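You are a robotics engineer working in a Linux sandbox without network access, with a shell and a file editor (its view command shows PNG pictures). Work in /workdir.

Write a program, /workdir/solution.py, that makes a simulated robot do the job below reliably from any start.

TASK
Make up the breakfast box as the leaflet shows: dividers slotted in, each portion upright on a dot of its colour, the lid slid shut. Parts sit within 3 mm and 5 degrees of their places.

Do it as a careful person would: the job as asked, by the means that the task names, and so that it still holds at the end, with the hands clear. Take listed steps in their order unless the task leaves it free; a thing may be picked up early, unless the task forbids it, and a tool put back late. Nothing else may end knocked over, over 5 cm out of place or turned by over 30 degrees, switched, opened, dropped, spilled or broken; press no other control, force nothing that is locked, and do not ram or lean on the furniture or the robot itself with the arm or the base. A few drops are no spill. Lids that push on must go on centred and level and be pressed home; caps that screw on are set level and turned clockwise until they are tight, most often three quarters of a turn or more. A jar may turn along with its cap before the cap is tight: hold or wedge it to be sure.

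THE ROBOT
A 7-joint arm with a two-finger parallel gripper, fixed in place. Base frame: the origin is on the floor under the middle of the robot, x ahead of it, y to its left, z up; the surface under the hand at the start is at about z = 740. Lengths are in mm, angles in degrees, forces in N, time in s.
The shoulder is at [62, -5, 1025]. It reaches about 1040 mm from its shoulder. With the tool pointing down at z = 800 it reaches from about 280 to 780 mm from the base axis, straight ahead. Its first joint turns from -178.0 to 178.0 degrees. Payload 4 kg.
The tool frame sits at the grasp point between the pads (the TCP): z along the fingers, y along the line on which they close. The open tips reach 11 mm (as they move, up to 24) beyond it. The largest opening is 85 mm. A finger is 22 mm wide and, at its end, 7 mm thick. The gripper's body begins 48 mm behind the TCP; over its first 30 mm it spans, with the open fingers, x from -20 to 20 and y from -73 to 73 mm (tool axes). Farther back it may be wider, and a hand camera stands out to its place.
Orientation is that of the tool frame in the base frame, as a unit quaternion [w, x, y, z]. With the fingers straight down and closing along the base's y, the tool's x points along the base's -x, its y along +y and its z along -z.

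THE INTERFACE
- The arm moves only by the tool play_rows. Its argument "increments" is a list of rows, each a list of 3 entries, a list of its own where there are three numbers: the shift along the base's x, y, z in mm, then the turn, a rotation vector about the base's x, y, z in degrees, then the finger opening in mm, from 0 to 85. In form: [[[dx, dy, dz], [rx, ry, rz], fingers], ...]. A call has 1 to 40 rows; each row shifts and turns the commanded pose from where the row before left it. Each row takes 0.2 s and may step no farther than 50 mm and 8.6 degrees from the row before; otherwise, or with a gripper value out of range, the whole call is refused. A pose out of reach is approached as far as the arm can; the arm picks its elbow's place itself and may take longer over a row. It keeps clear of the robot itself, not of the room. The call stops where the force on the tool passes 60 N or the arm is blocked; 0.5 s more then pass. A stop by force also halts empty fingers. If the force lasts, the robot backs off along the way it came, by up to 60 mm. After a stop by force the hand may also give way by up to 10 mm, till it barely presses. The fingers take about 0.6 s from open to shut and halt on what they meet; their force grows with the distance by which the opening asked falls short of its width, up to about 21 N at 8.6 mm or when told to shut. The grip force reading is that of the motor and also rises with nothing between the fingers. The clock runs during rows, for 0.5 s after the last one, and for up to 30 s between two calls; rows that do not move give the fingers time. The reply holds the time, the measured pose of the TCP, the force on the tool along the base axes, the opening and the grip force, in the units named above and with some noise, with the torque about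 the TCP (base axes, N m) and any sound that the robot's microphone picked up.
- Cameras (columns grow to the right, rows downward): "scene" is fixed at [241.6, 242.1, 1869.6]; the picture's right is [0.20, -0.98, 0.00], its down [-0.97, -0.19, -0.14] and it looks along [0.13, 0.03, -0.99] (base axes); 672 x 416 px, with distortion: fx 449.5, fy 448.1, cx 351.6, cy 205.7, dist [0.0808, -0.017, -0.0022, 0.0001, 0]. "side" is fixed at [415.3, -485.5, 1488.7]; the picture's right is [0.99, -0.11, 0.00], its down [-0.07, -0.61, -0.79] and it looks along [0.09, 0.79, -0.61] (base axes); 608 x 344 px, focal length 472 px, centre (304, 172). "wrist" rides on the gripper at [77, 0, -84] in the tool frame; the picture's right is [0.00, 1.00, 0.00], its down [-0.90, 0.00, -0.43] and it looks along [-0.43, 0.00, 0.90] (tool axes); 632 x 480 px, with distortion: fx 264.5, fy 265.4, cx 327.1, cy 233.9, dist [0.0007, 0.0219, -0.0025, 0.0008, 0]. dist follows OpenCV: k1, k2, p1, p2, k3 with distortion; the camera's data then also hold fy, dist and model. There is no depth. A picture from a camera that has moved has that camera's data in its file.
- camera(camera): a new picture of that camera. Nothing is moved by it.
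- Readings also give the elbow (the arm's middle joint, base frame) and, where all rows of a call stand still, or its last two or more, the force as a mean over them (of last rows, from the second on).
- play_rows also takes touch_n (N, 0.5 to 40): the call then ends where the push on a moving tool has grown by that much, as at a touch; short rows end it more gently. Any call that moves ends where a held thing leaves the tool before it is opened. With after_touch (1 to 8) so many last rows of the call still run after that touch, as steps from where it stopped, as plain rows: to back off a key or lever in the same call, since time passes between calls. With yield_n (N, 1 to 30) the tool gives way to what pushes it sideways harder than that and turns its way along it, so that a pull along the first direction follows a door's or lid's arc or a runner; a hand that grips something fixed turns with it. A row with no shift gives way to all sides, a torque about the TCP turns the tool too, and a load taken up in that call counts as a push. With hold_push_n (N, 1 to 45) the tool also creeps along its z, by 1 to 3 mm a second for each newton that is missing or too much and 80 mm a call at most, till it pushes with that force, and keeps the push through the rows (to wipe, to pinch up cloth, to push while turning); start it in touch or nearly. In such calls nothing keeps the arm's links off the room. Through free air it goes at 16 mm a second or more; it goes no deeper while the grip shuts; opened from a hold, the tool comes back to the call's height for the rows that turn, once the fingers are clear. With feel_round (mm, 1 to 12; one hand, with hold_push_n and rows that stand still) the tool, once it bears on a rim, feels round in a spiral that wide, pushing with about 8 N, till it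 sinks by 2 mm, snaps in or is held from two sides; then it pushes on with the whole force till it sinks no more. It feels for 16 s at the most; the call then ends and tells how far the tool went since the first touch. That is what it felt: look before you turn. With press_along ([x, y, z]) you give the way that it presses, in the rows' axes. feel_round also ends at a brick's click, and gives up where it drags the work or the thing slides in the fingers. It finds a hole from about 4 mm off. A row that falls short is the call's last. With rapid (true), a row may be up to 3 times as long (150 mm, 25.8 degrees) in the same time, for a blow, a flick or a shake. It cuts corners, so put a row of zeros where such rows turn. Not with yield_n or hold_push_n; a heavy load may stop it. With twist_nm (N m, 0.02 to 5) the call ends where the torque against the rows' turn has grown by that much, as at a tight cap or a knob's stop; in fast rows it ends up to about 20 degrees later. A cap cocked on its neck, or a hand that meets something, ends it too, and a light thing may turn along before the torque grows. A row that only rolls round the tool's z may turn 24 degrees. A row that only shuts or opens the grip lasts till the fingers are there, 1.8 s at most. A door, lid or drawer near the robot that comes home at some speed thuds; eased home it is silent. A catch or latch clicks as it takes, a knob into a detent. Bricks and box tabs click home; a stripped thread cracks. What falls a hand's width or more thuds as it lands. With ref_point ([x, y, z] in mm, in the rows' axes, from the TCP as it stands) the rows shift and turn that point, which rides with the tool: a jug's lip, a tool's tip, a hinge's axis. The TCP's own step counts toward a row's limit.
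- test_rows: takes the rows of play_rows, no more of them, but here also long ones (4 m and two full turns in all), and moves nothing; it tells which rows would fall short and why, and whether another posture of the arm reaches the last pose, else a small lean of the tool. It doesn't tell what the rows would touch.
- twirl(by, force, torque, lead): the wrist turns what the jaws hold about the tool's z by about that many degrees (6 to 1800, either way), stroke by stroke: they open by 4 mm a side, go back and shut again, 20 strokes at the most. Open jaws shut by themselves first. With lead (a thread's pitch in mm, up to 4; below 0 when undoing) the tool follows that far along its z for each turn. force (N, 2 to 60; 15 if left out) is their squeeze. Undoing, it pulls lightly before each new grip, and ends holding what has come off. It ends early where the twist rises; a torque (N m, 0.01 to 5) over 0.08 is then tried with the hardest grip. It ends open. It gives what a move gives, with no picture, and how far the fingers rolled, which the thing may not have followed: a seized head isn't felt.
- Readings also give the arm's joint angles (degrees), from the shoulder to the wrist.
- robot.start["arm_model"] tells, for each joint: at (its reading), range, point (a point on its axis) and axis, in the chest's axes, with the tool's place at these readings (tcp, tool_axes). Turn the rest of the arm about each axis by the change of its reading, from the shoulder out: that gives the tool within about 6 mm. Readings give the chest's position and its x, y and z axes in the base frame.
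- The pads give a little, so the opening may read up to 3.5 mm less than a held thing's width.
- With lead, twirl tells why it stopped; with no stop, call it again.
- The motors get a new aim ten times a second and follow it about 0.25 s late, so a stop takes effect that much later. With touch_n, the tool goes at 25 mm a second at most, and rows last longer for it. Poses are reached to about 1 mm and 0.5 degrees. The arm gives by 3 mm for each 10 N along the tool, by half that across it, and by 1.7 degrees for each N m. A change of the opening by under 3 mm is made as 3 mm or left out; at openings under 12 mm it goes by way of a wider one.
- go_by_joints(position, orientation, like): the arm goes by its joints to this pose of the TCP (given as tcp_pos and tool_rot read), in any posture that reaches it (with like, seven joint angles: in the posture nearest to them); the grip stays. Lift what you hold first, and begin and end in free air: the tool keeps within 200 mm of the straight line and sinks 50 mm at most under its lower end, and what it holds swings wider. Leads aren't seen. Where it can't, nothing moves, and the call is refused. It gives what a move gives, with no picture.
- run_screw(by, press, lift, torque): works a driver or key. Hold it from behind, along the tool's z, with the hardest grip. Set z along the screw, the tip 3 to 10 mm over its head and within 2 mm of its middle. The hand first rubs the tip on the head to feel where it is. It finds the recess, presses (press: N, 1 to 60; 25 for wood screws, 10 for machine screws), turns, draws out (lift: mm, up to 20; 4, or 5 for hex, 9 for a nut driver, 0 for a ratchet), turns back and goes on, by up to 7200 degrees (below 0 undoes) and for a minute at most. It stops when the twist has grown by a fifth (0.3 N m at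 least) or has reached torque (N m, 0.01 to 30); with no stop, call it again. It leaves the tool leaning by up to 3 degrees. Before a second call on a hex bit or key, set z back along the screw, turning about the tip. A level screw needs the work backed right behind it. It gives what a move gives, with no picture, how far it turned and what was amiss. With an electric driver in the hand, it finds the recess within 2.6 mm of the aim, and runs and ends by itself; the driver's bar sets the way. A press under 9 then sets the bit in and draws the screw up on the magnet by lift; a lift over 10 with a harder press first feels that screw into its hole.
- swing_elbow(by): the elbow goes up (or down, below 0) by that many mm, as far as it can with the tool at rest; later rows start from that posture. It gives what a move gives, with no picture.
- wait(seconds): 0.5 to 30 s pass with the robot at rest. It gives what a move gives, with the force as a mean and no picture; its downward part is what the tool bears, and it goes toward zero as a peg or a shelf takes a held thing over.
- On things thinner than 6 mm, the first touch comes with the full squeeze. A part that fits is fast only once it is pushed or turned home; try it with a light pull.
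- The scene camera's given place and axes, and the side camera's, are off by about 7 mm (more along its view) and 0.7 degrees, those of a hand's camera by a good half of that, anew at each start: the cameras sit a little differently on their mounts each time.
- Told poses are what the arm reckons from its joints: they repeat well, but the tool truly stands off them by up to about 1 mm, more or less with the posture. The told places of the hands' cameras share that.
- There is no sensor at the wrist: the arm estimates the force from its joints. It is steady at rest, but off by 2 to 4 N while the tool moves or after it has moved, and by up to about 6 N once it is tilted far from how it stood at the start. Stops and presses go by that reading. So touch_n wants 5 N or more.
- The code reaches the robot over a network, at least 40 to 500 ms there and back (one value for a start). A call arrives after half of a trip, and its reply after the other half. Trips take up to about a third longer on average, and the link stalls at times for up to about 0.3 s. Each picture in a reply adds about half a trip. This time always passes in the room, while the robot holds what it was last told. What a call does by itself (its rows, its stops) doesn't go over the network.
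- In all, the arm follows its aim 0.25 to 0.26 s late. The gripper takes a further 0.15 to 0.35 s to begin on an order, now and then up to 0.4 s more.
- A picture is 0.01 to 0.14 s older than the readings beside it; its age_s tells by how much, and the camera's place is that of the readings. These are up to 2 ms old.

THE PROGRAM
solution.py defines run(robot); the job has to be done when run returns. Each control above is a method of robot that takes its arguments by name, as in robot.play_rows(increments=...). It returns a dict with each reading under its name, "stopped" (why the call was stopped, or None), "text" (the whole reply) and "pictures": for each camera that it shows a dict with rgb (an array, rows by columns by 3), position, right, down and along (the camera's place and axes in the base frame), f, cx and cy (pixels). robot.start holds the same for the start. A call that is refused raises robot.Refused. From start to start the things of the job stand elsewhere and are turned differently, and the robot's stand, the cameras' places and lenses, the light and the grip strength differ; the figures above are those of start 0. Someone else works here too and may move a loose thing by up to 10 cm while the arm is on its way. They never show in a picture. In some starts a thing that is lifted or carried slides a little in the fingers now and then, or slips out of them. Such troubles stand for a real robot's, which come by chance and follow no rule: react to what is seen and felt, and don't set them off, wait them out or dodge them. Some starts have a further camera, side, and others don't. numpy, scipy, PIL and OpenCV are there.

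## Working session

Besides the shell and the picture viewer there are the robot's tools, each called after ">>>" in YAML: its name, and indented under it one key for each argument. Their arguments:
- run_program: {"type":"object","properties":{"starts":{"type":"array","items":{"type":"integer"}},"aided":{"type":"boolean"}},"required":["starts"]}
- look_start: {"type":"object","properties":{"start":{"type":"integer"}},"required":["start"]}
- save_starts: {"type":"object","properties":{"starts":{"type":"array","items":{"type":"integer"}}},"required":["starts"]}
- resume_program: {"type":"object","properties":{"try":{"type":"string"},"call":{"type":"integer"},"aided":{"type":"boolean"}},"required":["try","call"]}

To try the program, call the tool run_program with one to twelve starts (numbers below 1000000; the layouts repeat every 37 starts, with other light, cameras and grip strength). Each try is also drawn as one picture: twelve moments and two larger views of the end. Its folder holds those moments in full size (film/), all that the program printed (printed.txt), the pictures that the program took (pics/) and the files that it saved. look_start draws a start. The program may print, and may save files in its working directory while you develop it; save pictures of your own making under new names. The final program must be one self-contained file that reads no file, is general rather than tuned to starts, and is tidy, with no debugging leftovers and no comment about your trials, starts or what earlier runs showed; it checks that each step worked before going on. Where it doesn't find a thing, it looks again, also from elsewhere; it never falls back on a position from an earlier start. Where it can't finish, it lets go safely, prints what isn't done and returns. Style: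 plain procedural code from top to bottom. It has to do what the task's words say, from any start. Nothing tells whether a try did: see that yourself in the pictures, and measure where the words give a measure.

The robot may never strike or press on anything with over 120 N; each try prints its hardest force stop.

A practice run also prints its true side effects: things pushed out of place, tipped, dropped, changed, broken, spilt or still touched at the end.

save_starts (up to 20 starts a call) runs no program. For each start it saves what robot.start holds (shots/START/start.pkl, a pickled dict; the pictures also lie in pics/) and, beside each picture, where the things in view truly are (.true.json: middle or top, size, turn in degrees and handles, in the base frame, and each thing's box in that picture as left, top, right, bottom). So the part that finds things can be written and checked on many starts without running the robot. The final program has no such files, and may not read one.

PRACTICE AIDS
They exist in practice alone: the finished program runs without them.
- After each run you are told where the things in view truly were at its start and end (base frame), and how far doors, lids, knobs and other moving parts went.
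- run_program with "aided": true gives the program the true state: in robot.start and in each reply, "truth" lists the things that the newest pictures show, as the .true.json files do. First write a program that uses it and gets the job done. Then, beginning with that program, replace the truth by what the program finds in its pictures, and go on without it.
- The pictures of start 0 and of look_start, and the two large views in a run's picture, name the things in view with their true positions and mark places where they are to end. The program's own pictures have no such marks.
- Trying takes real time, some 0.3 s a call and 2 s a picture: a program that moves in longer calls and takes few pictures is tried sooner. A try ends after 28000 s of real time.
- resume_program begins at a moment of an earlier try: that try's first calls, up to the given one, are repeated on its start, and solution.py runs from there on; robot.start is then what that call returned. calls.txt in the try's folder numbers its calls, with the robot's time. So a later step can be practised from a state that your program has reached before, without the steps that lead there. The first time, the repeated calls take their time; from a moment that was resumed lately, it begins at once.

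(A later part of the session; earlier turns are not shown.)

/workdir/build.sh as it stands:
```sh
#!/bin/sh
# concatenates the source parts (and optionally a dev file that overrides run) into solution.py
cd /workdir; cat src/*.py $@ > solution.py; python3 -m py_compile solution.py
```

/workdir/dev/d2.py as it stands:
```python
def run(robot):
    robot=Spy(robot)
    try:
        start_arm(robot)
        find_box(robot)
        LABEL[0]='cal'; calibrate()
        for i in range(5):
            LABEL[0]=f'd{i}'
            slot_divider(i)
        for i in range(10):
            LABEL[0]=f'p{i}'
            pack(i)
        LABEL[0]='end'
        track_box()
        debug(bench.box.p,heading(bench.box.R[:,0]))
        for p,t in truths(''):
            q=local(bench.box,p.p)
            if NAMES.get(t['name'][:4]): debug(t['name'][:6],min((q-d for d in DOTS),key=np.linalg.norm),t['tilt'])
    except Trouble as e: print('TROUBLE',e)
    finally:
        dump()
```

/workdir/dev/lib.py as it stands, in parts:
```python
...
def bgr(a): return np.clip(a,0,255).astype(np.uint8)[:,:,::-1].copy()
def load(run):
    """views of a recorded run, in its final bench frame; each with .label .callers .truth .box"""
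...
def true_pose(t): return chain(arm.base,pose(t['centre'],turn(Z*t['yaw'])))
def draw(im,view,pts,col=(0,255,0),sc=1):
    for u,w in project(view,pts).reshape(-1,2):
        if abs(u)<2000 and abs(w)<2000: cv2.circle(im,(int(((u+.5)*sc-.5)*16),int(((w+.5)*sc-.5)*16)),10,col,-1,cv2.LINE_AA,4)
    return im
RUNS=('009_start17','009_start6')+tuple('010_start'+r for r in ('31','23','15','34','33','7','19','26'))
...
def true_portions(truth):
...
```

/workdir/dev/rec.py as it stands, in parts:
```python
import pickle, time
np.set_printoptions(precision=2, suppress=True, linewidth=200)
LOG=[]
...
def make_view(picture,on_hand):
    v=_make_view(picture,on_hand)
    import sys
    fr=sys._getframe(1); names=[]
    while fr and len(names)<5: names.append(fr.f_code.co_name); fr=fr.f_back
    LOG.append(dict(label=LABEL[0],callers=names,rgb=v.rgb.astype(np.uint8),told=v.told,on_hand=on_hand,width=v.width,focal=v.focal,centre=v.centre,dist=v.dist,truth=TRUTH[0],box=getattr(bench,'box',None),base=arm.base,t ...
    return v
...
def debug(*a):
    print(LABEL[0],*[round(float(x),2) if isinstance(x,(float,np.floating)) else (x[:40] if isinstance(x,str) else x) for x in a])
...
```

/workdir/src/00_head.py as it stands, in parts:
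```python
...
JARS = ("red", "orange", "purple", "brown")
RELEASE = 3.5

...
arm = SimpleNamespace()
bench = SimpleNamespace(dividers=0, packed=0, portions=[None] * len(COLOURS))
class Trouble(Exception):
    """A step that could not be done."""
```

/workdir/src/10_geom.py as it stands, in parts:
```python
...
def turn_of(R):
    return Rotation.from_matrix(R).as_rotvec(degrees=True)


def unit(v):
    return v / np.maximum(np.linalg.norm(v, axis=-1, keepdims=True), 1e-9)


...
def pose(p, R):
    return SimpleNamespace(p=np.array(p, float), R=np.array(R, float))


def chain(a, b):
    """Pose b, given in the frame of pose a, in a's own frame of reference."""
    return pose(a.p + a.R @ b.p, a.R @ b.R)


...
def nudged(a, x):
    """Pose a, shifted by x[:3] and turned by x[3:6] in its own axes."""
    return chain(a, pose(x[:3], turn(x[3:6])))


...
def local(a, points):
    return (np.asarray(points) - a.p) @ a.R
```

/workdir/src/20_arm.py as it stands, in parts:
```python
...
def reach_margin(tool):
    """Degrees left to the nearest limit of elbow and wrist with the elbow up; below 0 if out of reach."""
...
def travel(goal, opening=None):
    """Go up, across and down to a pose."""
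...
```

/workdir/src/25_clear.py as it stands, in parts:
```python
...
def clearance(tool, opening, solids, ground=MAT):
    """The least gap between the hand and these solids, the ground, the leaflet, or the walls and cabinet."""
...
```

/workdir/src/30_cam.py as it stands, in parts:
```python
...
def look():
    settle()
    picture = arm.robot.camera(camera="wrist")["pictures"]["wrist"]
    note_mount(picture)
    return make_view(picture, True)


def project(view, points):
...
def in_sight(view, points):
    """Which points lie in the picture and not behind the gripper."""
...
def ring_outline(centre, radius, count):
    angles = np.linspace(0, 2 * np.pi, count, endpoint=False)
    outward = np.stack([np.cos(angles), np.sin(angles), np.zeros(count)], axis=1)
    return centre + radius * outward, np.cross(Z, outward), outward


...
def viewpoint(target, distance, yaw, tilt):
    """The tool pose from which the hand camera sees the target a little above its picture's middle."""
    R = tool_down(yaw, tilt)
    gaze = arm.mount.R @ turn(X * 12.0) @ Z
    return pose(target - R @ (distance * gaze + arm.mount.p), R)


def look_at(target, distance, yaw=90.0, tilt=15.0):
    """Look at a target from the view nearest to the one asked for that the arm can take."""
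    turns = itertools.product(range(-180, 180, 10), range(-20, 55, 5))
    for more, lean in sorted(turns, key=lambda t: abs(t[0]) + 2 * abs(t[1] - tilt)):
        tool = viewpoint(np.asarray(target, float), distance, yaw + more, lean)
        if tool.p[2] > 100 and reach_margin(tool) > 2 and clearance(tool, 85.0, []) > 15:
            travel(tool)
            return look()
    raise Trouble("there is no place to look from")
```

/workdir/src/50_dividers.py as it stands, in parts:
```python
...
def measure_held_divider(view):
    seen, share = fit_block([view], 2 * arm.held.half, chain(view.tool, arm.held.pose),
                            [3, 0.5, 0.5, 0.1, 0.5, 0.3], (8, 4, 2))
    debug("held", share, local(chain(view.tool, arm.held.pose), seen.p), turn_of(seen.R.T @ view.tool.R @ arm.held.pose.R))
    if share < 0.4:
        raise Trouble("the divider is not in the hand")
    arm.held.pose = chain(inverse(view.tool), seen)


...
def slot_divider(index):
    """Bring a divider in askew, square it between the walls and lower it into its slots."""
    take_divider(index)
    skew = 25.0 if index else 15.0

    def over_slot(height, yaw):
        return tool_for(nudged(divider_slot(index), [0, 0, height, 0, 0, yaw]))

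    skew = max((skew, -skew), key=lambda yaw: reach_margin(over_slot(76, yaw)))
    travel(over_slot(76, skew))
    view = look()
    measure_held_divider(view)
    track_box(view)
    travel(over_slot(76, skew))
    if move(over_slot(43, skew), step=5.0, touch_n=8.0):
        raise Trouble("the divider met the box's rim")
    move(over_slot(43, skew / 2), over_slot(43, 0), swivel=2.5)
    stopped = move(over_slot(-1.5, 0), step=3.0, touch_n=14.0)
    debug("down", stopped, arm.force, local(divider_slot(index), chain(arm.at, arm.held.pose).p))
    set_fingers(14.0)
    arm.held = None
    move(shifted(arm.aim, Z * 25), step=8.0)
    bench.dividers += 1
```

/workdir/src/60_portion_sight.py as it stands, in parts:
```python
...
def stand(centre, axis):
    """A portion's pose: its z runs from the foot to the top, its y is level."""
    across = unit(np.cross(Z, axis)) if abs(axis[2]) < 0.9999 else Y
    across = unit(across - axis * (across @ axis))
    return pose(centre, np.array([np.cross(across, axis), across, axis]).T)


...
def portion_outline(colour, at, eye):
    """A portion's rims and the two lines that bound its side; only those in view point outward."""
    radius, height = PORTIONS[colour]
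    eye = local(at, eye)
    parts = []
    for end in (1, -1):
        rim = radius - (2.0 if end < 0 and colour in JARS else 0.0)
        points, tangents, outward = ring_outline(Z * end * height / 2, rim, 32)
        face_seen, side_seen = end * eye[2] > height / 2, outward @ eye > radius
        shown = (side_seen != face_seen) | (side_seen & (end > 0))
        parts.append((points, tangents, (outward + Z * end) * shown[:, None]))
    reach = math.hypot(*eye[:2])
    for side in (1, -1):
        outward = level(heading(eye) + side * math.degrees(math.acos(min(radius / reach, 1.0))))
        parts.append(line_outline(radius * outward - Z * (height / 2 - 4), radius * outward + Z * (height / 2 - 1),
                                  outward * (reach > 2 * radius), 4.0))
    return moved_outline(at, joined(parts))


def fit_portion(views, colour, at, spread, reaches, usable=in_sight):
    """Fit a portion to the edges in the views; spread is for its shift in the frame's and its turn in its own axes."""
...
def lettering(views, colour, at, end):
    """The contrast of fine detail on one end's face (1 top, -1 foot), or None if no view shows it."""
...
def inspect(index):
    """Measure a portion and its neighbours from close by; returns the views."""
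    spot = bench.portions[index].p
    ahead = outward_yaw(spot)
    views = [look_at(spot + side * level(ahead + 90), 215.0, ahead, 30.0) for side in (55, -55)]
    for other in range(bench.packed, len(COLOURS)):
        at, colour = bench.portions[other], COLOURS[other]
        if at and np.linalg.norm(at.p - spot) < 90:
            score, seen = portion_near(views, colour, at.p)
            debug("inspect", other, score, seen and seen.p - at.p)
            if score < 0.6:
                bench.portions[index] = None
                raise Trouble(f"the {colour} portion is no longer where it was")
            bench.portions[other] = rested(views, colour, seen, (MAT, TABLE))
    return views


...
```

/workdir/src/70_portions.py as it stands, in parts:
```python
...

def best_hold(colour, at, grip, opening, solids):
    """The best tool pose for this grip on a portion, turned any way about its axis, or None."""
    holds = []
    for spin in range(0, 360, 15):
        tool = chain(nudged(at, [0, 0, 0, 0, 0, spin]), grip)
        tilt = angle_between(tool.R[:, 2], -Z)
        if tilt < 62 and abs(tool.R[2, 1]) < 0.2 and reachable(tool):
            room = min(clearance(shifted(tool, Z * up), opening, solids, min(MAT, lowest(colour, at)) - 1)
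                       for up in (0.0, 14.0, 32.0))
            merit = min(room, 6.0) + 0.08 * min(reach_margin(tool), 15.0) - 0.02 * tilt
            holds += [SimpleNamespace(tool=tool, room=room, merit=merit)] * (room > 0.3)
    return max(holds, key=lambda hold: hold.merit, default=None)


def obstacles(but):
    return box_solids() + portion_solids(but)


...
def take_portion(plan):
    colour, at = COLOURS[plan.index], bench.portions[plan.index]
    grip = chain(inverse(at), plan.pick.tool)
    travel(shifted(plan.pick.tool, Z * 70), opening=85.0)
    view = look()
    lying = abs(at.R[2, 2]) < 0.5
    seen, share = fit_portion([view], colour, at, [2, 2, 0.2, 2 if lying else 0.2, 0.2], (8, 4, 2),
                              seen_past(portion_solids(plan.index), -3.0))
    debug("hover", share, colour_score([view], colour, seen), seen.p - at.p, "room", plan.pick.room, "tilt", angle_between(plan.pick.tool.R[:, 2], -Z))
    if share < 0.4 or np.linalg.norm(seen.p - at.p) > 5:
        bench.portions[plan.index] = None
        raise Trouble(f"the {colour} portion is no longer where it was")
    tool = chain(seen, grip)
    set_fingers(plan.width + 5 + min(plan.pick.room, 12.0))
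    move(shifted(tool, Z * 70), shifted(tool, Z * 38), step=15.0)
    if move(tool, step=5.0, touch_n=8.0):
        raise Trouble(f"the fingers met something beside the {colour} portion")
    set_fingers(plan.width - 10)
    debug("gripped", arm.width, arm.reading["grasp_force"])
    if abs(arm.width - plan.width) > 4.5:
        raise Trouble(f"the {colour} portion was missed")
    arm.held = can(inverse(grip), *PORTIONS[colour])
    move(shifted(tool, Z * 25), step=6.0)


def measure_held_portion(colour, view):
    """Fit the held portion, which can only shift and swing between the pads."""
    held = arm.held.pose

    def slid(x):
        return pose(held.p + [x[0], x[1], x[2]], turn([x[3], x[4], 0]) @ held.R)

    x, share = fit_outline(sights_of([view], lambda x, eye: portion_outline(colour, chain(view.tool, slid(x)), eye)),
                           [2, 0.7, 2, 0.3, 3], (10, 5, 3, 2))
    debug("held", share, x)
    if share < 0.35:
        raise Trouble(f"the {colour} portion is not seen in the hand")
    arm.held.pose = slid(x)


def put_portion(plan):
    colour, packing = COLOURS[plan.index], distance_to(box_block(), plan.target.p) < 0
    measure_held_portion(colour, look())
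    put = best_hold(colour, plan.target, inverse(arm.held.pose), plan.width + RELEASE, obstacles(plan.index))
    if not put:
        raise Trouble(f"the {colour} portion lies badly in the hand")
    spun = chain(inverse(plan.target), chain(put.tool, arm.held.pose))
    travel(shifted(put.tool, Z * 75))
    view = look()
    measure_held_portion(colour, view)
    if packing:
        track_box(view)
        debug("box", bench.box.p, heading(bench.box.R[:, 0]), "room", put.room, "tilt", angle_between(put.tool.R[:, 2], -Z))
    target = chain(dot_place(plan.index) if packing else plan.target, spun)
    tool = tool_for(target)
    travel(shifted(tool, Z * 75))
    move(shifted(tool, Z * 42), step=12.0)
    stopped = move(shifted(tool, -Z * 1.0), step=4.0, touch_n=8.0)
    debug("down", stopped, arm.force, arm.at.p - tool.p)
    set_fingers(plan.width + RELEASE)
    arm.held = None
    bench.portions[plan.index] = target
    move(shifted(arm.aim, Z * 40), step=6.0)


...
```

>>> run_program:
  starts: [15]
  aided: true

```text
start 15: the program ran to its end; ended at 253 s after 161 calls; force stops 0; side effects: bb portion0 is still touched; picture: runs/013_start15/film.png
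truly, at the start (base frame, mm): long divider middle [406.0, 420.0, 770.0], turned -45.0 degrees; short divider middle [175.0, 688.0, 770.0], turned 45.0 degrees; short divider middle [204.0, 658.0, 770.0], turned 45.0 degrees; short divider middle [234.0, 629.0, 770.0], turned 45.0 degrees; short divider middle [264.0, 599.0, 770.0], turned 45.0 degrees; strawberry jam jar middle [726.0, 195.0, 772.0], turned -27.0 degrees; marmalade jar middle [712.0, 21.0, 759.0], turned -129.0 degrees; plum jam jar middle [662.0, 126.0, 772.0], turned 50.0 degrees; nut spread jar middle [537.0, 124.0, 772.0], turned -109.0 degrees; biscuit roll middle [682.0, 349.0, 772.0], turned 8.0 degrees; green tea tin middle [575.0, 57.0, 771.0], turned -145.0 degrees; ground coffee tin middle [742.0, 81.0, 762.0], turned -69.0 degrees; creamer tub middle [734.0, 305.0, 769.0], turned -126.0 degrees; creamer tub middle [764.0, 151.0, 769.0], turned -52.0 degrees; sugar drum middle [860.0, 176.0, 758.0], turned 50.0 degrees; sliding lid middle [339.0, 353.0, 760.0], turned -45.0 degrees
truly, at the end (base frame, mm): long divider middle [477.0, 490.0, 772.0], turned -45.0 degrees; short divider middle [455.0, 513.0, 772.0], turned 45.0 degrees; short divider middle [545.0, 422.0, 772.0], turned 45.0 degrees; short divider middle [500.0, 468.0, 772.0], turned 45.0 degrees; short divider middle [409.0, 559.0, 772.0], turned 45.0 degrees; strawberry jam jar middle [725.0, 195.0, 797.0], turned -27.0 degrees; marmalade jar middle [712.0, 21.0, 759.0], turned -129.0 degrees; plum jam jar middle [662.0, 126.0, 772.0], turned 50.0 degrees; nut spread jar middle [537.0, 124.0, 772.0], turned -109.0 degrees; biscuit roll middle [682.0, 349.0, 772.0], turned 8.0 degrees; green tea tin middle [575.0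, 57.0, 771.0], turned -145.0 degrees; ground coffee tin middle [742.0, 81.0, 762.0], turned -69.0 degrees; creamer tub middle [734.0, 305.0, 769.0], turned -126.0 degrees; creamer tub middle [764.0, 151.0, 769.0], turned -52.0 degrees; sugar drum middle [860.0, 176.0, 758.0], turned 50.0 degrees; sliding lid middle [339.0, 353.0, 760.0], turned -45.0 degrees
d0 held 0.74 [-0.12 -0.28  0.  ] [0.   0.05 0.6 ]
d0 down None [-1.2  -0.22  3.  ] [-1.48  0.05  1.06]
d1 held 0.6 [-0.57 -0.35  0.01] [-0.01 -0.02  0.43]
d1 down None [-0.49 -0.36  2.6 ] [ 0.08  0.63 -1.05]
d2 held 0.64 [-0.53 -0.31 -0.01] [-0.   -0.03  0.44]
d2 down None [-1.68 -1.43  1.7 ] [ 0.27  0.23 -0.94]
d3 held 0.64 [ 0.1  -0.29 -0.  ] [-0.   -0.02  0.44]
d3 down None [-0.14 -0.    2.4 ] [ 0.04  0.26 -1.49]
d4 held 0.69 [-0.15 -0.3   0.01] [-0.01 -0.03  0.49]
d4 down None [-0.87  2.11  2.  ] [ 0.5  -0.2  -1.51]
p0 inspect 0 1.25 [-0.33  1.05 -0.93]
p0 inspect 8 1.22 [-0.45  0.3   0.05]
p0 at [384.75 -28.24  16.5 ] err [-0.34 -0.69 -0.77] tilt 0.0 0
p0 hover 0.67 0.57 [ 0.09 -0.01 -0.06] room 9.41 tilt 5.0
p0 gripped 37.2 25.3
p0 held 0.65 [-1.21 -0.2   1.78 -0.02 -0.08]
TROUBLE the red portion lies badly in the hand
```

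```bash
cd /workdir/dev; cat > t21.py <<'E'
from lib import *
V=load('013_start15')
P=[v for v in V if v.label=='p0']
ims=[]
at=bench.portions[0]
for v,a in ((P[-3],at),(P[-2],at),(P[-1],chain(P[-1].tool,arm.held.pose))):
    im=cv2.resize(bgr(v.rgb),None,fx=3,fy=3,interpolation=cv2.INTER_CUBIC); o=portion_outline('red',a,v.camera.p); draw(im,v,o[0][o[2].any(1)],sc=3)
    c=(project(v,a.p[None])[0]*3).astype(int); im=cv2.copyMakeBorder(im,300,300,300,300,0); ims.append(im[c[1]:c[1]+600,c[0]+70:c[0]+530])
cv2.imwrite('/workdir/v/a.png',np.hstack(ims))
E
python3 t21.py
```

```text
(no output)
```

View /workdir/v/a.png

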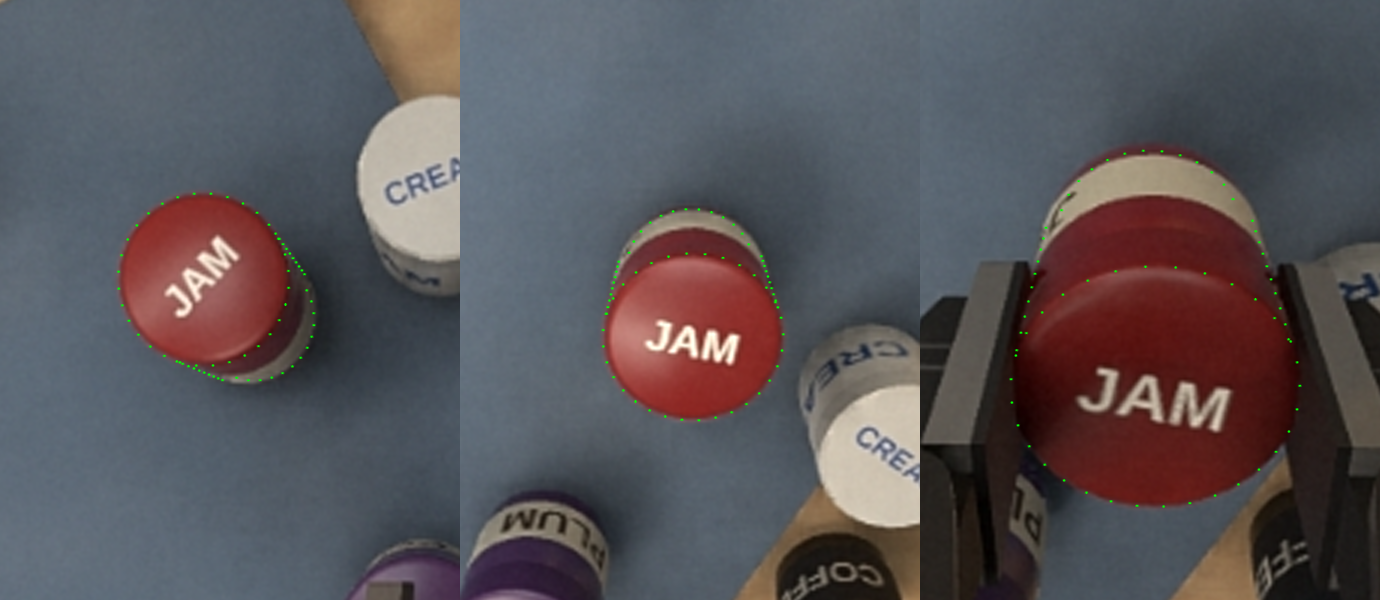

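```bash
cd /workdir; python3 - <<'E'
p='src/60_portion_sight.py'; s=open(p).read()
old=s[s.index("    for end in (1, -1):\n        rim ="):s.index("    reach = math.hypot")]
new='''    for end, rounding in zip((1, -1), ROUNDING[colour in JARS]):
        points, tangents, outward = ring_outline(Z * end * (height / 2 - rounding), radius - rounding, 32)
        over_face, over_side = end * eye[2] - height / 2, outward @ eye - radius
        bounds = (over_face > 0) != (over_side > 0)
        normals = unit(np.where(bounds[:, None], outward * abs(over_face) + Z * end * np.abs(over_side)[:, None],
                                outward + Z * end))
        shown = bounds | ((over_side > 0) & (end > 0))
        parts.append((points + rounding * normals, tangents, normals * shown[:, None]))
'''
s=s.replace(old,new)
open(p,'w').write(s)
p='src/00_head.py'; s=open(p).read()
s=s.replace("RELEASE = 3.5","ROUNDING = {True: (1.5, 4.0), False: (0.5, 0.5)}\nRELEASE = 3.5")
open(p,'w').write(s)
p='src/70_portions.py'; s=open(p).read()
s=s.replace("def best_hold(colour, at, grip, opening, solids):","def best_hold(colour, at, grip, opening, solids, least=0.3):").replace("(room > 0.3)","(room > least)")
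s=s.replace("plan.width + RELEASE, obstacles(plan.index))\n    if not put","plan.width + RELEASE, obstacles(plan.index), -2.0)\n    if not put")
open(p,'w').write(s)
E
cd dev; cat >> t21.py <<'E'
arm.held.pose=nudged(arm.held.pose,[0,0,0,0,0,0]); measure_held_portion('red',P[-1])
E
python3 t21.py; cd ..; ./build.sh dev/rec.py dev/d2.py
```

```text
held 0.68 [-0.46  0.15 -0.6  -0.04 -1.87]
```

>>> run_program:
  starts: [15]
  aided: true

```text
start 15: the program ran to its end; ended at 277 s after 175 calls; force stops 0; side effects: none; picture: runs/014_start15/film.png
truly, at the start (base frame, mm): long divider middle [406.0, 420.0, 770.0], turned -45.0 degrees; short divider middle [175.0, 688.0, 770.0], turned 45.0 degrees; short divider middle [204.0, 658.0, 770.0], turned 45.0 degrees; short divider middle [234.0, 629.0, 770.0], turned 45.0 degrees; short divider middle [264.0, 599.0, 770.0], turned 45.0 degrees; strawberry jam jar middle [726.0, 195.0, 772.0], turned -27.0 degrees; marmalade jar middle [712.0, 21.0, 759.0], turned -129.0 degrees; plum jam jar middle [662.0, 126.0, 772.0], turned 50.0 degrees; nut spread jar middle [537.0, 124.0, 772.0], turned -109.0 degrees; biscuit roll middle [682.0, 349.0, 772.0], turned 8.0 degrees; green tea tin middle [575.0, 57.0, 771.0], turned -145.0 degrees; ground coffee tin middle [742.0, 81.0, 762.0], turned -69.0 degrees; creamer tub middle [734.0, 305.0, 769.0], turned -126.0 degrees; creamer tub middle [764.0, 151.0, 769.0], turned -52.0 degrees; sugar drum middle [860.0, 176.0, 758.0], turned 50.0 degrees; sliding lid middle [339.0, 353.0, 760.0], turned -45.0 degrees
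truly, at the end (base frame, mm): long divider middle [477.0, 491.0, 772.0], turned -45.0 degrees; short divider middle [455.0, 514.0, 772.0], turned 45.0 degrees; short divider middle [500.0, 468.0, 772.0], turned 45.0 degrees; short divider middle [545.0, 423.0, 772.0], turned 44.0 degrees; short divider middle [410.0, 560.0, 772.0], turned 45.0 degrees; strawberry jam jar middle [412.0, 608.0, 778.0], turned -12.0 degrees; marmalade jar middle [712.0, 21.0, 759.0], turned -129.0 degrees; plum jam jar middle [662.0, 126.0, 772.0], turned 50.0 degrees; nut spread jar middle [537.0, 124.0, 772.0], turned -109.0 degrees; biscuit roll middle [682.0, 349.0, 772.0], turned 8.0 degrees; green tea tin middle [575.0, 57.0, 771.0], turned -145.0 degrees; ground coffee tin middle [742.0, 81.0, 762.0], turned -69.0 degrees; creamer tub middle [734.0, 305.0, 769.0], turned -126.0 degrees; creamer tub middle [764.0, 151.0, 769.0], turned -52.0 degrees; sugar drum middle [860.0, 176.0, 758.0], turned 50.0 degrees; sliding lid middle [339.0, 353.0, 760.0], turned -45.0 degrees
d0 held 0.72 [-0.09 -0.16 -0.04] [0.02 0.02 0.64]
d0 down None [-3.47  0.03  4.3 ] [-0.81  0.32  0.37]
d1 held 0.57 [ 0.05 -0.26 -0.  ] [-0.   -0.03  0.48]
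d1 down None [-0.63 -0.36  2.4 ] [ 0.11  0.03 -1.57]
d2 held 0.64 [-0.76 -0.19 -0.03] [ 0.01 -0.03  0.47]
d2 down None [ 0.02 -1.84  7.5 ] [ 0.18  0.71 -0.57]
d3 held 0.6 [-0.23 -0.24 -0.01] [ 0.   -0.03  0.41]
d3 down None [-0.07  0.07  3.8 ] [ 0.12  0.53 -0.93]
d4 held 0.67 [-0.27 -0.28 -0.  ] [-0.01 -0.03  0.52]
d4 down None [ 0.23 -1.48  2.3 ] [-0.01 -0.1  -1.95]
p0 inspect 0 1.34 [-0.8   1.16  0.23]
p0 inspect 8 1.22 [-0.97  0.11  0.59]
p0 at [384.74 -27.05  16.5 ] err [-0.41 -0.08 -1.48] tilt 0.0 0
p0 hover 0.68 0.59 [ 0.45 -1.2  -0.03] room 9.89 tilt 5.0
p0 gripped 37.2 24.7
p0 held 0.72 [-1.73 -0.19  1.   -0.03 -2.14]
p0 held 0.55 [-0.36 -0.05  0.17 -0.07  0.05]
p0 box [-0.14  1.38  0.  ] 0.02 room -0.09 tilt 7.14
p0 down None [-0.28 -0.   -0.2 ] [ 1.09 -0.17 -0.69]
p1 inspect 1 1.07 [2.15 1.24 3.13]
p1 inspect 6 1.25 [ 0.35  2.34 -0.5 ]
TROUBLE there is no place to look from
```

```bash
cd /workdir; python3 - <<'E'
p='src/30_cam.py'; s=open(p).read()
old=s[s.index("    turns = itertools.product(range(-180"):s.index('    raise Trouble("there is no place')]
new='''    changes = itertools.product(range(-180, 180, 10), range(-20, 55, 5), range(0, 121, 20))
    for more, lean, farther in sorted(changes, key=lambda c: abs(c[0]) + 2 * abs(c[1] - tilt) + c[2] / 2):
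        tool = viewpoint(np.asarray(target, float), distance + farther, yaw + more, lean)
        if tool.p[2] > 100 and reach_margin(tool) > 2 and clearance(tool, 85.0, []) > 15:
            travel(tool)
            return look()
'''
s=s.replace(old,new); open(p,'w').write(s)
p='src/70_portions.py'; s=open(p).read()
s=s.replace("[2, 0.7, 2, 0.3, 3], (10, 5, 3, 2))","[1, 0.5, 0.3, 0.1, 0.2], (10, 5, 3, 2))")
open(p,'w').write(s)
p='src/50_dividers.py'; s=open(p).read()
s=s.replace('''    debug("held", share, local(chain(view.tool, arm.held.pose), seen.p), turn_of(seen.R.T @ view.tool.R @ arm.held.pose.R))\n''','''    if share < 0.5 or np.linalg.norm(seen.p - chain(view.tool, arm.held.pose).p) > 1.5: debug("held", share, local(chain(view.tool, arm.held.pose), seen.p), turn_of(seen.R.T @ view.tool.R @ arm.held.pose.R))\n''')
s=s.replace('''    debug("down", stopped''','''    if stopped: debug("down", stopped''')
open(p,'w').write(s)
p='src/70_portions.py'; s=open(p).read()
s=s.replace('''    debug("down", stopped''','''    if stopped: debug("down", stopped''').replace('''    debug("gripped", arm.width, arm.reading["grasp_force"])\n''','')
s=s.replace('''debug("held", share, x)''','''debug("held", arm.width, share, x[[0,1,2,4]])''')
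open(p,'w').write(s)
p='src/60_portion_sight.py'; s=open(p).read()
s=s.replace('''            debug("inspect"''','''            if score < 0.9: debug("inspect"''')
open(p,'w').write(s)
p='dev/rec.py'; s=open(p).read()
s=s.replace("base=arm.base,time","base=arm.base,held=arm.held and SimpleNamespace(**vars(arm.held)),portions=list(bench.portions),packed=bench.packed,dividers=bench.dividers,time")
s=s.replace("precision=2","precision=1")
open(p,'w').write(s)
E
./build.sh dev/rec.py dev/d2.py
```

```text
(no output)
```

>>> run_program:
  starts: [15]
  aided: true

```text
start 15: the program ran to its end; ended at 930 s after 586 calls; force stops 0; side effects: none; picture: runs/015_start15/film.png
truly, at the start (base frame, mm): long divider middle [406.0, 420.0, 770.0], turned -45.0 degrees; short divider middle [175.0, 688.0, 770.0], turned 45.0 degrees; short divider middle [204.0, 658.0, 770.0], turned 45.0 degrees; short divider middle [234.0, 629.0, 770.0], turned 45.0 degrees; short divider middle [264.0, 599.0, 770.0], turned 45.0 degrees; strawberry jam jar middle [726.0, 195.0, 772.0], turned -27.0 degrees; marmalade jar middle [712.0, 21.0, 759.0], turned -129.0 degrees; plum jam jar middle [662.0, 126.0, 772.0], turned 50.0 degrees; nut spread jar middle [537.0, 124.0, 772.0], turned -109.0 degrees; biscuit roll middle [682.0, 349.0, 772.0], turned 8.0 degrees; green tea tin middle [575.0, 57.0, 771.0], turned -145.0 degrees; ground coffee tin middle [742.0, 81.0, 762.0], turned -69.0 degrees; creamer tub middle [734.0, 305.0, 769.0], turned -126.0 degrees; creamer tub middle [764.0, 151.0, 769.0], turned -52.0 degrees; sugar drum middle [860.0, 176.0, 758.0], turned 50.0 degrees; sliding lid middle [339.0, 353.0, 760.0], turned -45.0 degrees
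truly, at the end (base frame, mm): long divider middle [476.0, 491.0, 772.0], turned -45.0 degrees; short divider middle [454.0, 514.0, 772.0], turned 45.0 degrees; short divider middle [500.0, 468.0, 772.0], turned 45.0 degrees; short divider middle [544.0, 423.0, 772.0], turned 45.0 degrees; short divider middle [409.0, 559.0, 772.0], turned 45.0 degrees; strawberry jam jar middle [408.0, 604.0, 778.0], turned -12.0 degrees; marmalade jar middle [452.0, 558.0, 778.0], turned 79.0 degrees; plum jam jar middle [499.0, 513.0, 778.0], turned 95.0 degrees; nut spread jar middle [545.0, 468.0, 778.0], turned -63.0 degrees; biscuit roll middle [589.0, 424.0, 778.0], turned -67.0 degrees; green tea tin middle [362.0, 559.0, 777.0], turned 80.0 degrees; ground coffee tin middle [409.0, 514.0, 777.0], turned -38.0 degrees; creamer tub middle [501.0, 423.0, 775.0], turned 159.0 degrees; creamer tub middle [455.0, 469.0, 775.0], turned -111.0 degrees; sugar drum middle [544.0, 379.0, 775.0], turned 154.0 degrees; sliding lid middle [339.0, 353.0, 760.0], turned -45.0 degrees
0.3  0. ] -0.26 room 1.18 tilt 0.04
p3 at [ 302.8 -213.3   16.5] err [-0.2 -0.5 -1.2] tilt 0.0 0
p3 hover 0.64 0.45 [-0.8 -0.2 -0. ] room 29.16 tilt 0.0
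p3 held 37.5 0.64 [ 0.5 -0.3  0.2  0. ]
p3 held 37.5 0.71 [ 0.1  0.1 -0.   0. ]
p3 box [-1.   1.3  0. ] -0.18 room 1.36 tilt 0.04
p4 at [243.9  48.4  16.5] err [-0.6  0.  -1.2] tilt 0.0 0
p4 hover 0.8 0.66 [-0.1  0.  -0. ] room 16.01 tilt 10.0
p4 held 36.7 0.77 [-0.3 -0.1  0.1  0.1]
p4 held 36.7 0.64 [ 0.2 -0.   0.1 -0. ]
p4 box [-0.8  3.5  0. ] -0.43 room 1.05 tilt 10.13
p5 at [ 377.2 -232.6   15.5] err [-0.3  0.1 -1.2] tilt 0.0 0
p5 hover 0.7 0.64 [-0.7 -0.2  0. ] room 29.09 tilt 0.0
p5 held 36.4 0.77 [ 0.4 -0.2  0.2  0.1]
p5 held 36.4 0.79 [0.1 0.1 0.  0.1]
p5 box [-0.2  2.   0. ] 0.07 room 1.26 tilt 0.09
p6 at [477.6 -96.3   6.5] err [ 0.1  0.6 -1.2] tilt 0.0 0
p6 hover 0.84 0.2 [-0.  -1.9  0. ] room 10.37 tilt 0.0
p6 held 36.7 0.8 [-0.8 -0.2  0.1 -0. ]
p6 held 36.7 0.76 [-0.1 -0.1  0.1  0. ]
p6 box [-0.8  1.3  0. ] -0.04 room 1.95 tilt 0.03
p7 at [442.5 -31.7  13.5] err [-0.6  0.3 -1.2] tilt 0.0 0
p7 hover 0.75 0.59 [ 0.9 -0.4  0. ] room 26.81 tilt 10.0
p7 held 36.7 0.71 [ 0.3 -0.   0.1  0.1]
p7 held 36.7 0.73 [-0.  -0.  -0.   0.1]
p7 box [0.1 2.  0. ] 0.13 room 1.02 tilt 10.07
p8 at [312.3  55.6  13.5] err [-0.   1.  -1.2] tilt 0.0 0
p8 hover 0.68 0.63 [1.3 0.1 0. ] room 6.77 tilt 15.0
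p8 held 36.7 0.75 [-0.3 -0.  -0.2  0. ]
p8 held 36.7 0.83 [ 0.1 -0.  -0.2  0. ]
p8 box [2.1 2.1 0. ] 0.05 room 1.26 tilt 15.05
p9 lettering 0.01 None
p9 at [493.4  53.6   3. ] err [ 0.8 -0.2 -0.7] tilt 90.0 90
p9 hover 0.75 0.54 [-0.3  0.4 -0. ] room 5.77 tilt 45.0
p9 held 36.4 0.69 [-1.  -0.  -0.1  0. ]
p9 held 36.4 0.71 [ 0.4 -0.1 -0.2  0.1]
p9 lettering 0.05 None
p9 at [308.  -90.2  12. ] err [ 0.2  1.  -0.7] tilt 90.0 90
p9 hover 0.81 0.66 [ 2.4 -1.8  0.1] room 6.3 tilt 35.0
p9 held 36.4 0.65 [ 0.9  0.1 -0.2  0.1]
p9 held 36.4 0.78 [-0.2 -0.  -0.1  0.1]
p9 at [368.   -2.7  13.5] err [ 0.1  0.3 -1.2] tilt 0.0 180
p9 hover 0.69 0.65 [ 0.3 -0.6 -0. ] room 28.03 tilt 5.0
p9 held 36.7 0.76 [ 0.1 -0.3  0.1 -0. ]
p9 held 36.7 0.76 [-0. -0.  0. -0.]
p9 box [-0.4  3.5  0. ] -0.3 room 1.06 tilt 5.05
end [-1.   3.2  0. ] -0.13
end strawb [-0.5 -3.4 23.7] 0
end marmal [-0.9 -4.2 23.7] 180
end plum j [ 0.2 -2.1 23.7] 0
end nut sp [ 0.5 -0.8 23.7] 0
end biscui [-1.3 -0.2 23.7] 0
end green  [-0.6 -3.8 22.7] 0
end ground [ 0.4 -1.7 22.7] 0
end creame [ 1.8  0.3 20.7] 0
end creame [ 0.8 -0.4 20.7] 0
end sugar  [-0.6  0.2 20.7] 180
```

```bash
cd /workdir; head -32 runs/015_start15/printed.txt; cd dev; cat > t22.py <<'E'
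from lib import *
V=load(sys.argv[1])
last={}
for k,v in enumerate(V):
    for t in v.truth or []:
        n=t['name'][:6]
        if 'short' in n or 'cream' in n: continue
        p=true_pose(t).p
        if abs(p[0])<170 and abs(p[1])<70 and p[2]<30:
            if n not in last or np.linalg.norm(last[n]-p)>0.5:
                print(k,v.label,v.callers[1:3],n,np.round(p,1),t['yaw'],'box',np.round(v.box.p[:2],1)); last[n]=p
E
python3 t22.py 015_start15
```

```text
p0 at [384.5 -28.8  16.5] err [-0.6 -0.5 -1.2] tilt 0.0 0
p0 hover 0.67 0.6 [ 0.8 -0.5 -0. ] room 9.72 tilt 5.0
p0 held 37.2 0.64 [ 0.7 -0.1  0.  -0. ]
p0 held 37.2 0.64 [ 0.1 -0.  -0.2 -0. ]
p0 box [-1.  -0.4  0. ] -0.27 room 1.2 tilt 5.03
p1 lettering 0.01 None
p1 at [ 502.  -160.7    3.5] err [ 2.8 -0.3 -1.2] tilt 90.0 90
p1 hover 0.75 0.55 [-2.2 -0.2 -0. ] room 10.46 tilt 5.0
p1 held 37.2 0.75 [-1.  -0.3  0.2  0. ]
p1 held 37.2 0.73 [-0.1  0.   0.   0. ]
p1 lettering 0.01 None
p1 at [273.1 -74.7  12.5] err [-0.6 -0.3 -1.2] tilt 90.0 90
p1 hover 0.82 0.5 [ 0.3 -0.  -0. ] room 11.67 tilt 0.0
p1 held 37.2 0.74 [-0.7 -0.2  0.2  0. ]
p1 held 37.2 0.74 [-0.1 -0.   0.   0. ]
p1 lettering 0.08 None
p1 at [352.4 -25.4  12.5] err [-0.1  0.3 -1.2] tilt 90.0 90
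p1 hover 0.63 0.54 [ 0.4 -0.3 -0. ] room 11.67 tilt 0.0
p1 held 37.2 0.58 [ 0.4 -0.1  0.  -0. ]
p1 held 37.2 0.53 [-0.1 -0.1  0.2  0. ]
p1 lettering 0.07 None
p1 at [ 253.9 -105.7   12.5] err [-2.4 -0.8 -1.2] tilt 90.0 90
p1 hover 0.59 0.35 [ 0.1 -1.  -0. ] room 1.43 tilt 30.0
p1 held 37.2 0.82 [-0.  -0.1 -0.1  0.1]
p1 held 37.2 0.73 [ 0.1 -0.   0.   0.1]
p1 at [340.4 -37.8  16.5] err [ 0.5 -0.7 -1.2] tilt 0.0 180
p1 hover 0.81 0.52 [ 0.9 -0.2 -0. ] room 29.17 tilt 0.0
p1 held 37.2 0.44 [ 0.5 -0.4  0.3 -0. ]
p1 held 37.2 0.58 [-0.2 -0.   0.2 -0. ]
p1 box [-0.7 -0.1  0. ] -0.25 room 1.46 tilt 0.04
p2 at [ 389.2 -122.7   16.5] err [-0.2 -0.4 -1.2] tilt 0.0 0
p2 hover 0.64 0.56 [-1.1 -0.5 -0. ] room 29.16 tilt 0.0
13 d1 ['look_at', 'find_divider'] long d [-1.9  0.5 17.7] -45.0 box [-0.1 -0.3]
17 d2 ['look_at', 'find_divider'] long d [-1.2  1.3 17.7] -45.0 box [-0.3 -0.3]
38 p1 ['look_at', 'inspect'] strawb [-129.5   32.1   23.7] -12.0 box [-1.  -0.4]
75 p2 ['look_at', 'inspect'] marmal [-65.8  31.2  23.7] 79.0 box [-0.7 -0.1]
80 p3 ['look_at', 'inspect'] strawb [-130.2   32.8   23.7] -12.0 box [-0.7  0.3]
80 p3 ['look_at', 'inspect'] plum j [-1.5 33.8 23.7] 95.0 box [-0.7  0.3]
85 p4 ['look_at', 'inspect'] nut sp [63.6 34.3 23.7] -63.0 box [-1.   1.3]
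90 p5 ['look_at', 'inspect'] marmal [-66.5  31.9  23.7] 79.0 box [-0.8  3.5]
90 p5 ['look_at', 'inspect'] biscui [125.8  34.8  23.7] -67.0 box [-0.8  3.5]
95 p6 ['look_at', 'inspect'] green  [-130.4  -33.    22.7] 80.0 box [-0.2  2. ]
100 p7 ['look_at', 'inspect'] ground [-64.6 -30.3  22.7] -38.0 box [-0.8  1.3]
110 p9 ['look_at', 'inspect'] strawb [-129.5   32.1   23.7] -12.0 box [2.1 2.1]
110 p9 ['look_at', 'inspect'] marmal [-65.8  31.2  23.7] 79.0 box [2.1 2.1]
110 p9 ['look_at', 'inspect'] plum j [-0.8 33.1 23.7] 95.0 box [2.1 2.1]
110 p9 ['look_at', 'inspect'] green  [-129.7  -32.3   22.7] 80.0 box [2.1 2.1]
131 end ['look_at', 'track_box'] sugar  [126.3 -28.9  20.7] 154.0 box [-0.4  3.5]
```

View /workdir/runs/015_start15/film.png

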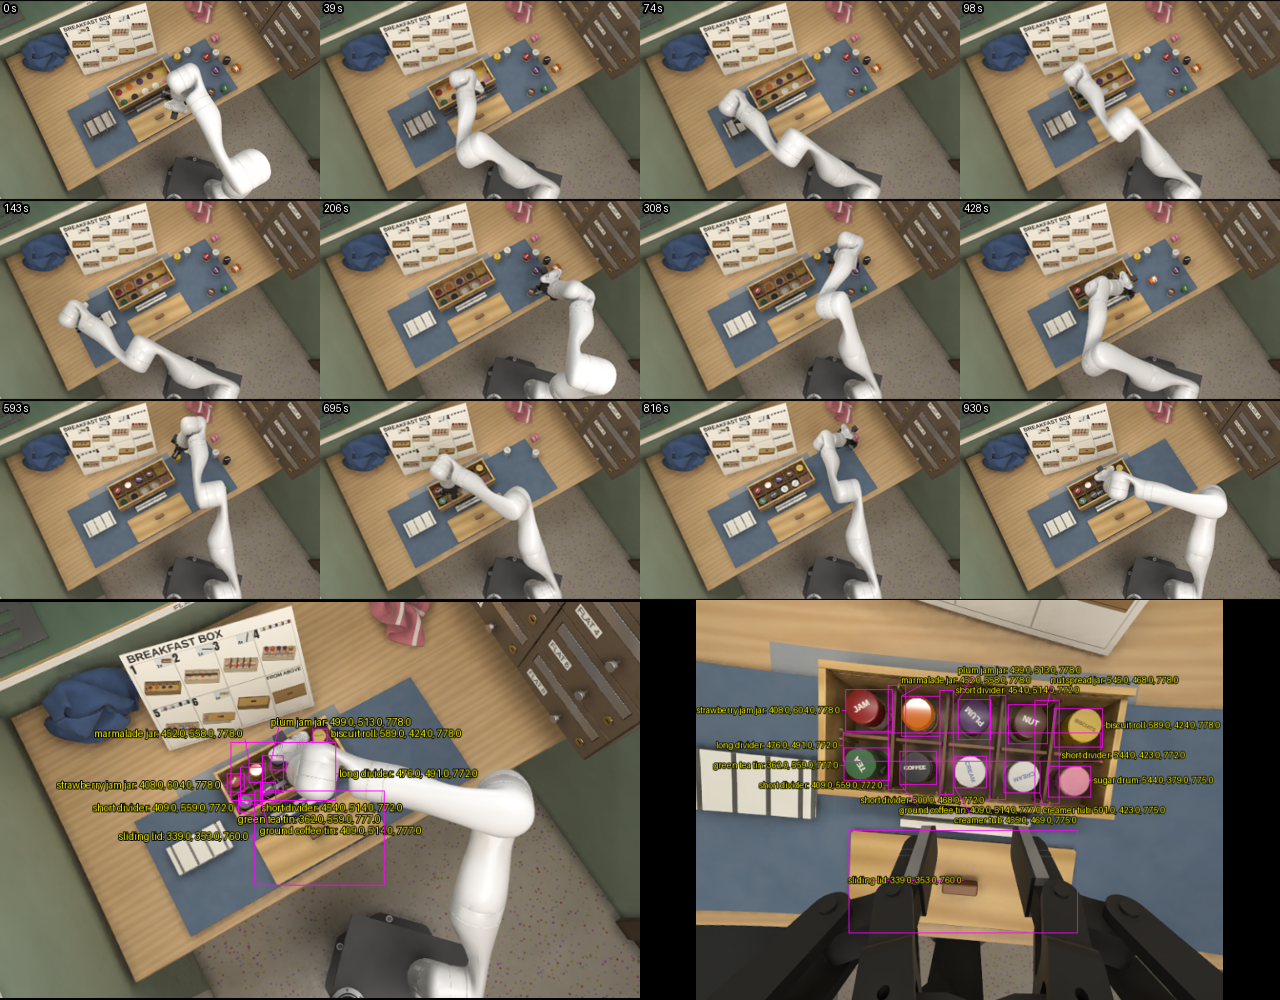

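```bash
cd /workdir/dev; cat > t23.py <<'E'
from lib import *
import collections
S=collections.defaultdict(list)
for r in RUNS+('015_start15',):
    V=load(r); bench.packed=0
    for v in V:
        if not v.on_hand or v.label not in ('close','survey') and not (v.label[0]=='p' and v.width>30 and not getattr(v,'held',None)): continue
        T=true_portions(v.truth)
        if r.startswith('015'): T=[t for t in T if t[0] not in('orange','pink') and t[1][0]>180]
        bench.portions=[stand(t[1],t[2]) for t in T]+[None]*(10-len(T))
        for t in T:
            at=stand(t[1],t[2])
            d=np.linalg.norm(at.p-v.camera.p)
            if d>300 or not in_sight(v,at.p[None])[0]: continue
            at,sh=fit_portion([v],t[0],at,[1,1,.3,1,1],(3,2))
            if sh<0.4: continue
            for end in(1,-1):
                c=lettering([v],t[0],at,end)
                if c is not None: S[t[0],end].append((round(c,3),r[-2:],round(d)))
for k in sorted(S):
    a=sorted(S[k]); print(k,len(a),a[:3] if k[1]>0 else a[-3:],np.median([x[0] for x in a]))
E
python3 t23.py
```

```text
Traceback (most recent call last):
  File "/workdir/dev/t23.py", line 7, in <module>
    if not v.on_hand or v.label not in ('close','survey') and not (v.label[0]=='p' and v.width>30 and not getattr(v,'held',None)): continue
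                                                                   ~~~~~~~^^^
IndexError: string index out of range
```

```bash
cd /workdir/dev; sed -i "s/v.label\[0\]=='p'/v.label[:1]=='p'/" t23.py; python3 t23.py
```

```text
('black', 1) 32 [(0.05, '15', 186), (0.087, '19', 226), (0.092, '15', 209)] 0.175
('brown', 1) 10 [(0.104, '23', 247), (0.121, '23', 240), (0.123, '15', 221)] 0.1625
('green', 1) 17 [(0.069, '15', 216), (0.086, '15', 220), (0.087, '26', 251)] 0.123
('orange', 1) 7 [(0.059, 't6', 216), (0.075, 't6', 228), (0.079, '23', 258)] 0.089
('pink', 1) 7 [(0.045, '19', 275), (0.049, '34', 253), (0.05, '19', 300)] 0.052
('purple', 1) 21 [(0.047, '33', 244), (0.084, '33', 241), (0.101, '33', 237)] 0.145
('red', 1) 16 [(0.091, '33', 254), (0.097, '33', 292), (0.104, '31', 243)] 0.1355
('white', 1) 48 [(0.039, '31', 239), (0.04, '31', 269), (0.046, '34', 294)] 0.0545
('yellow', 1) 24 [(0.03, 't6', 238), (0.03, 't7', 265), (0.033, '31', 228)] 0.041
```

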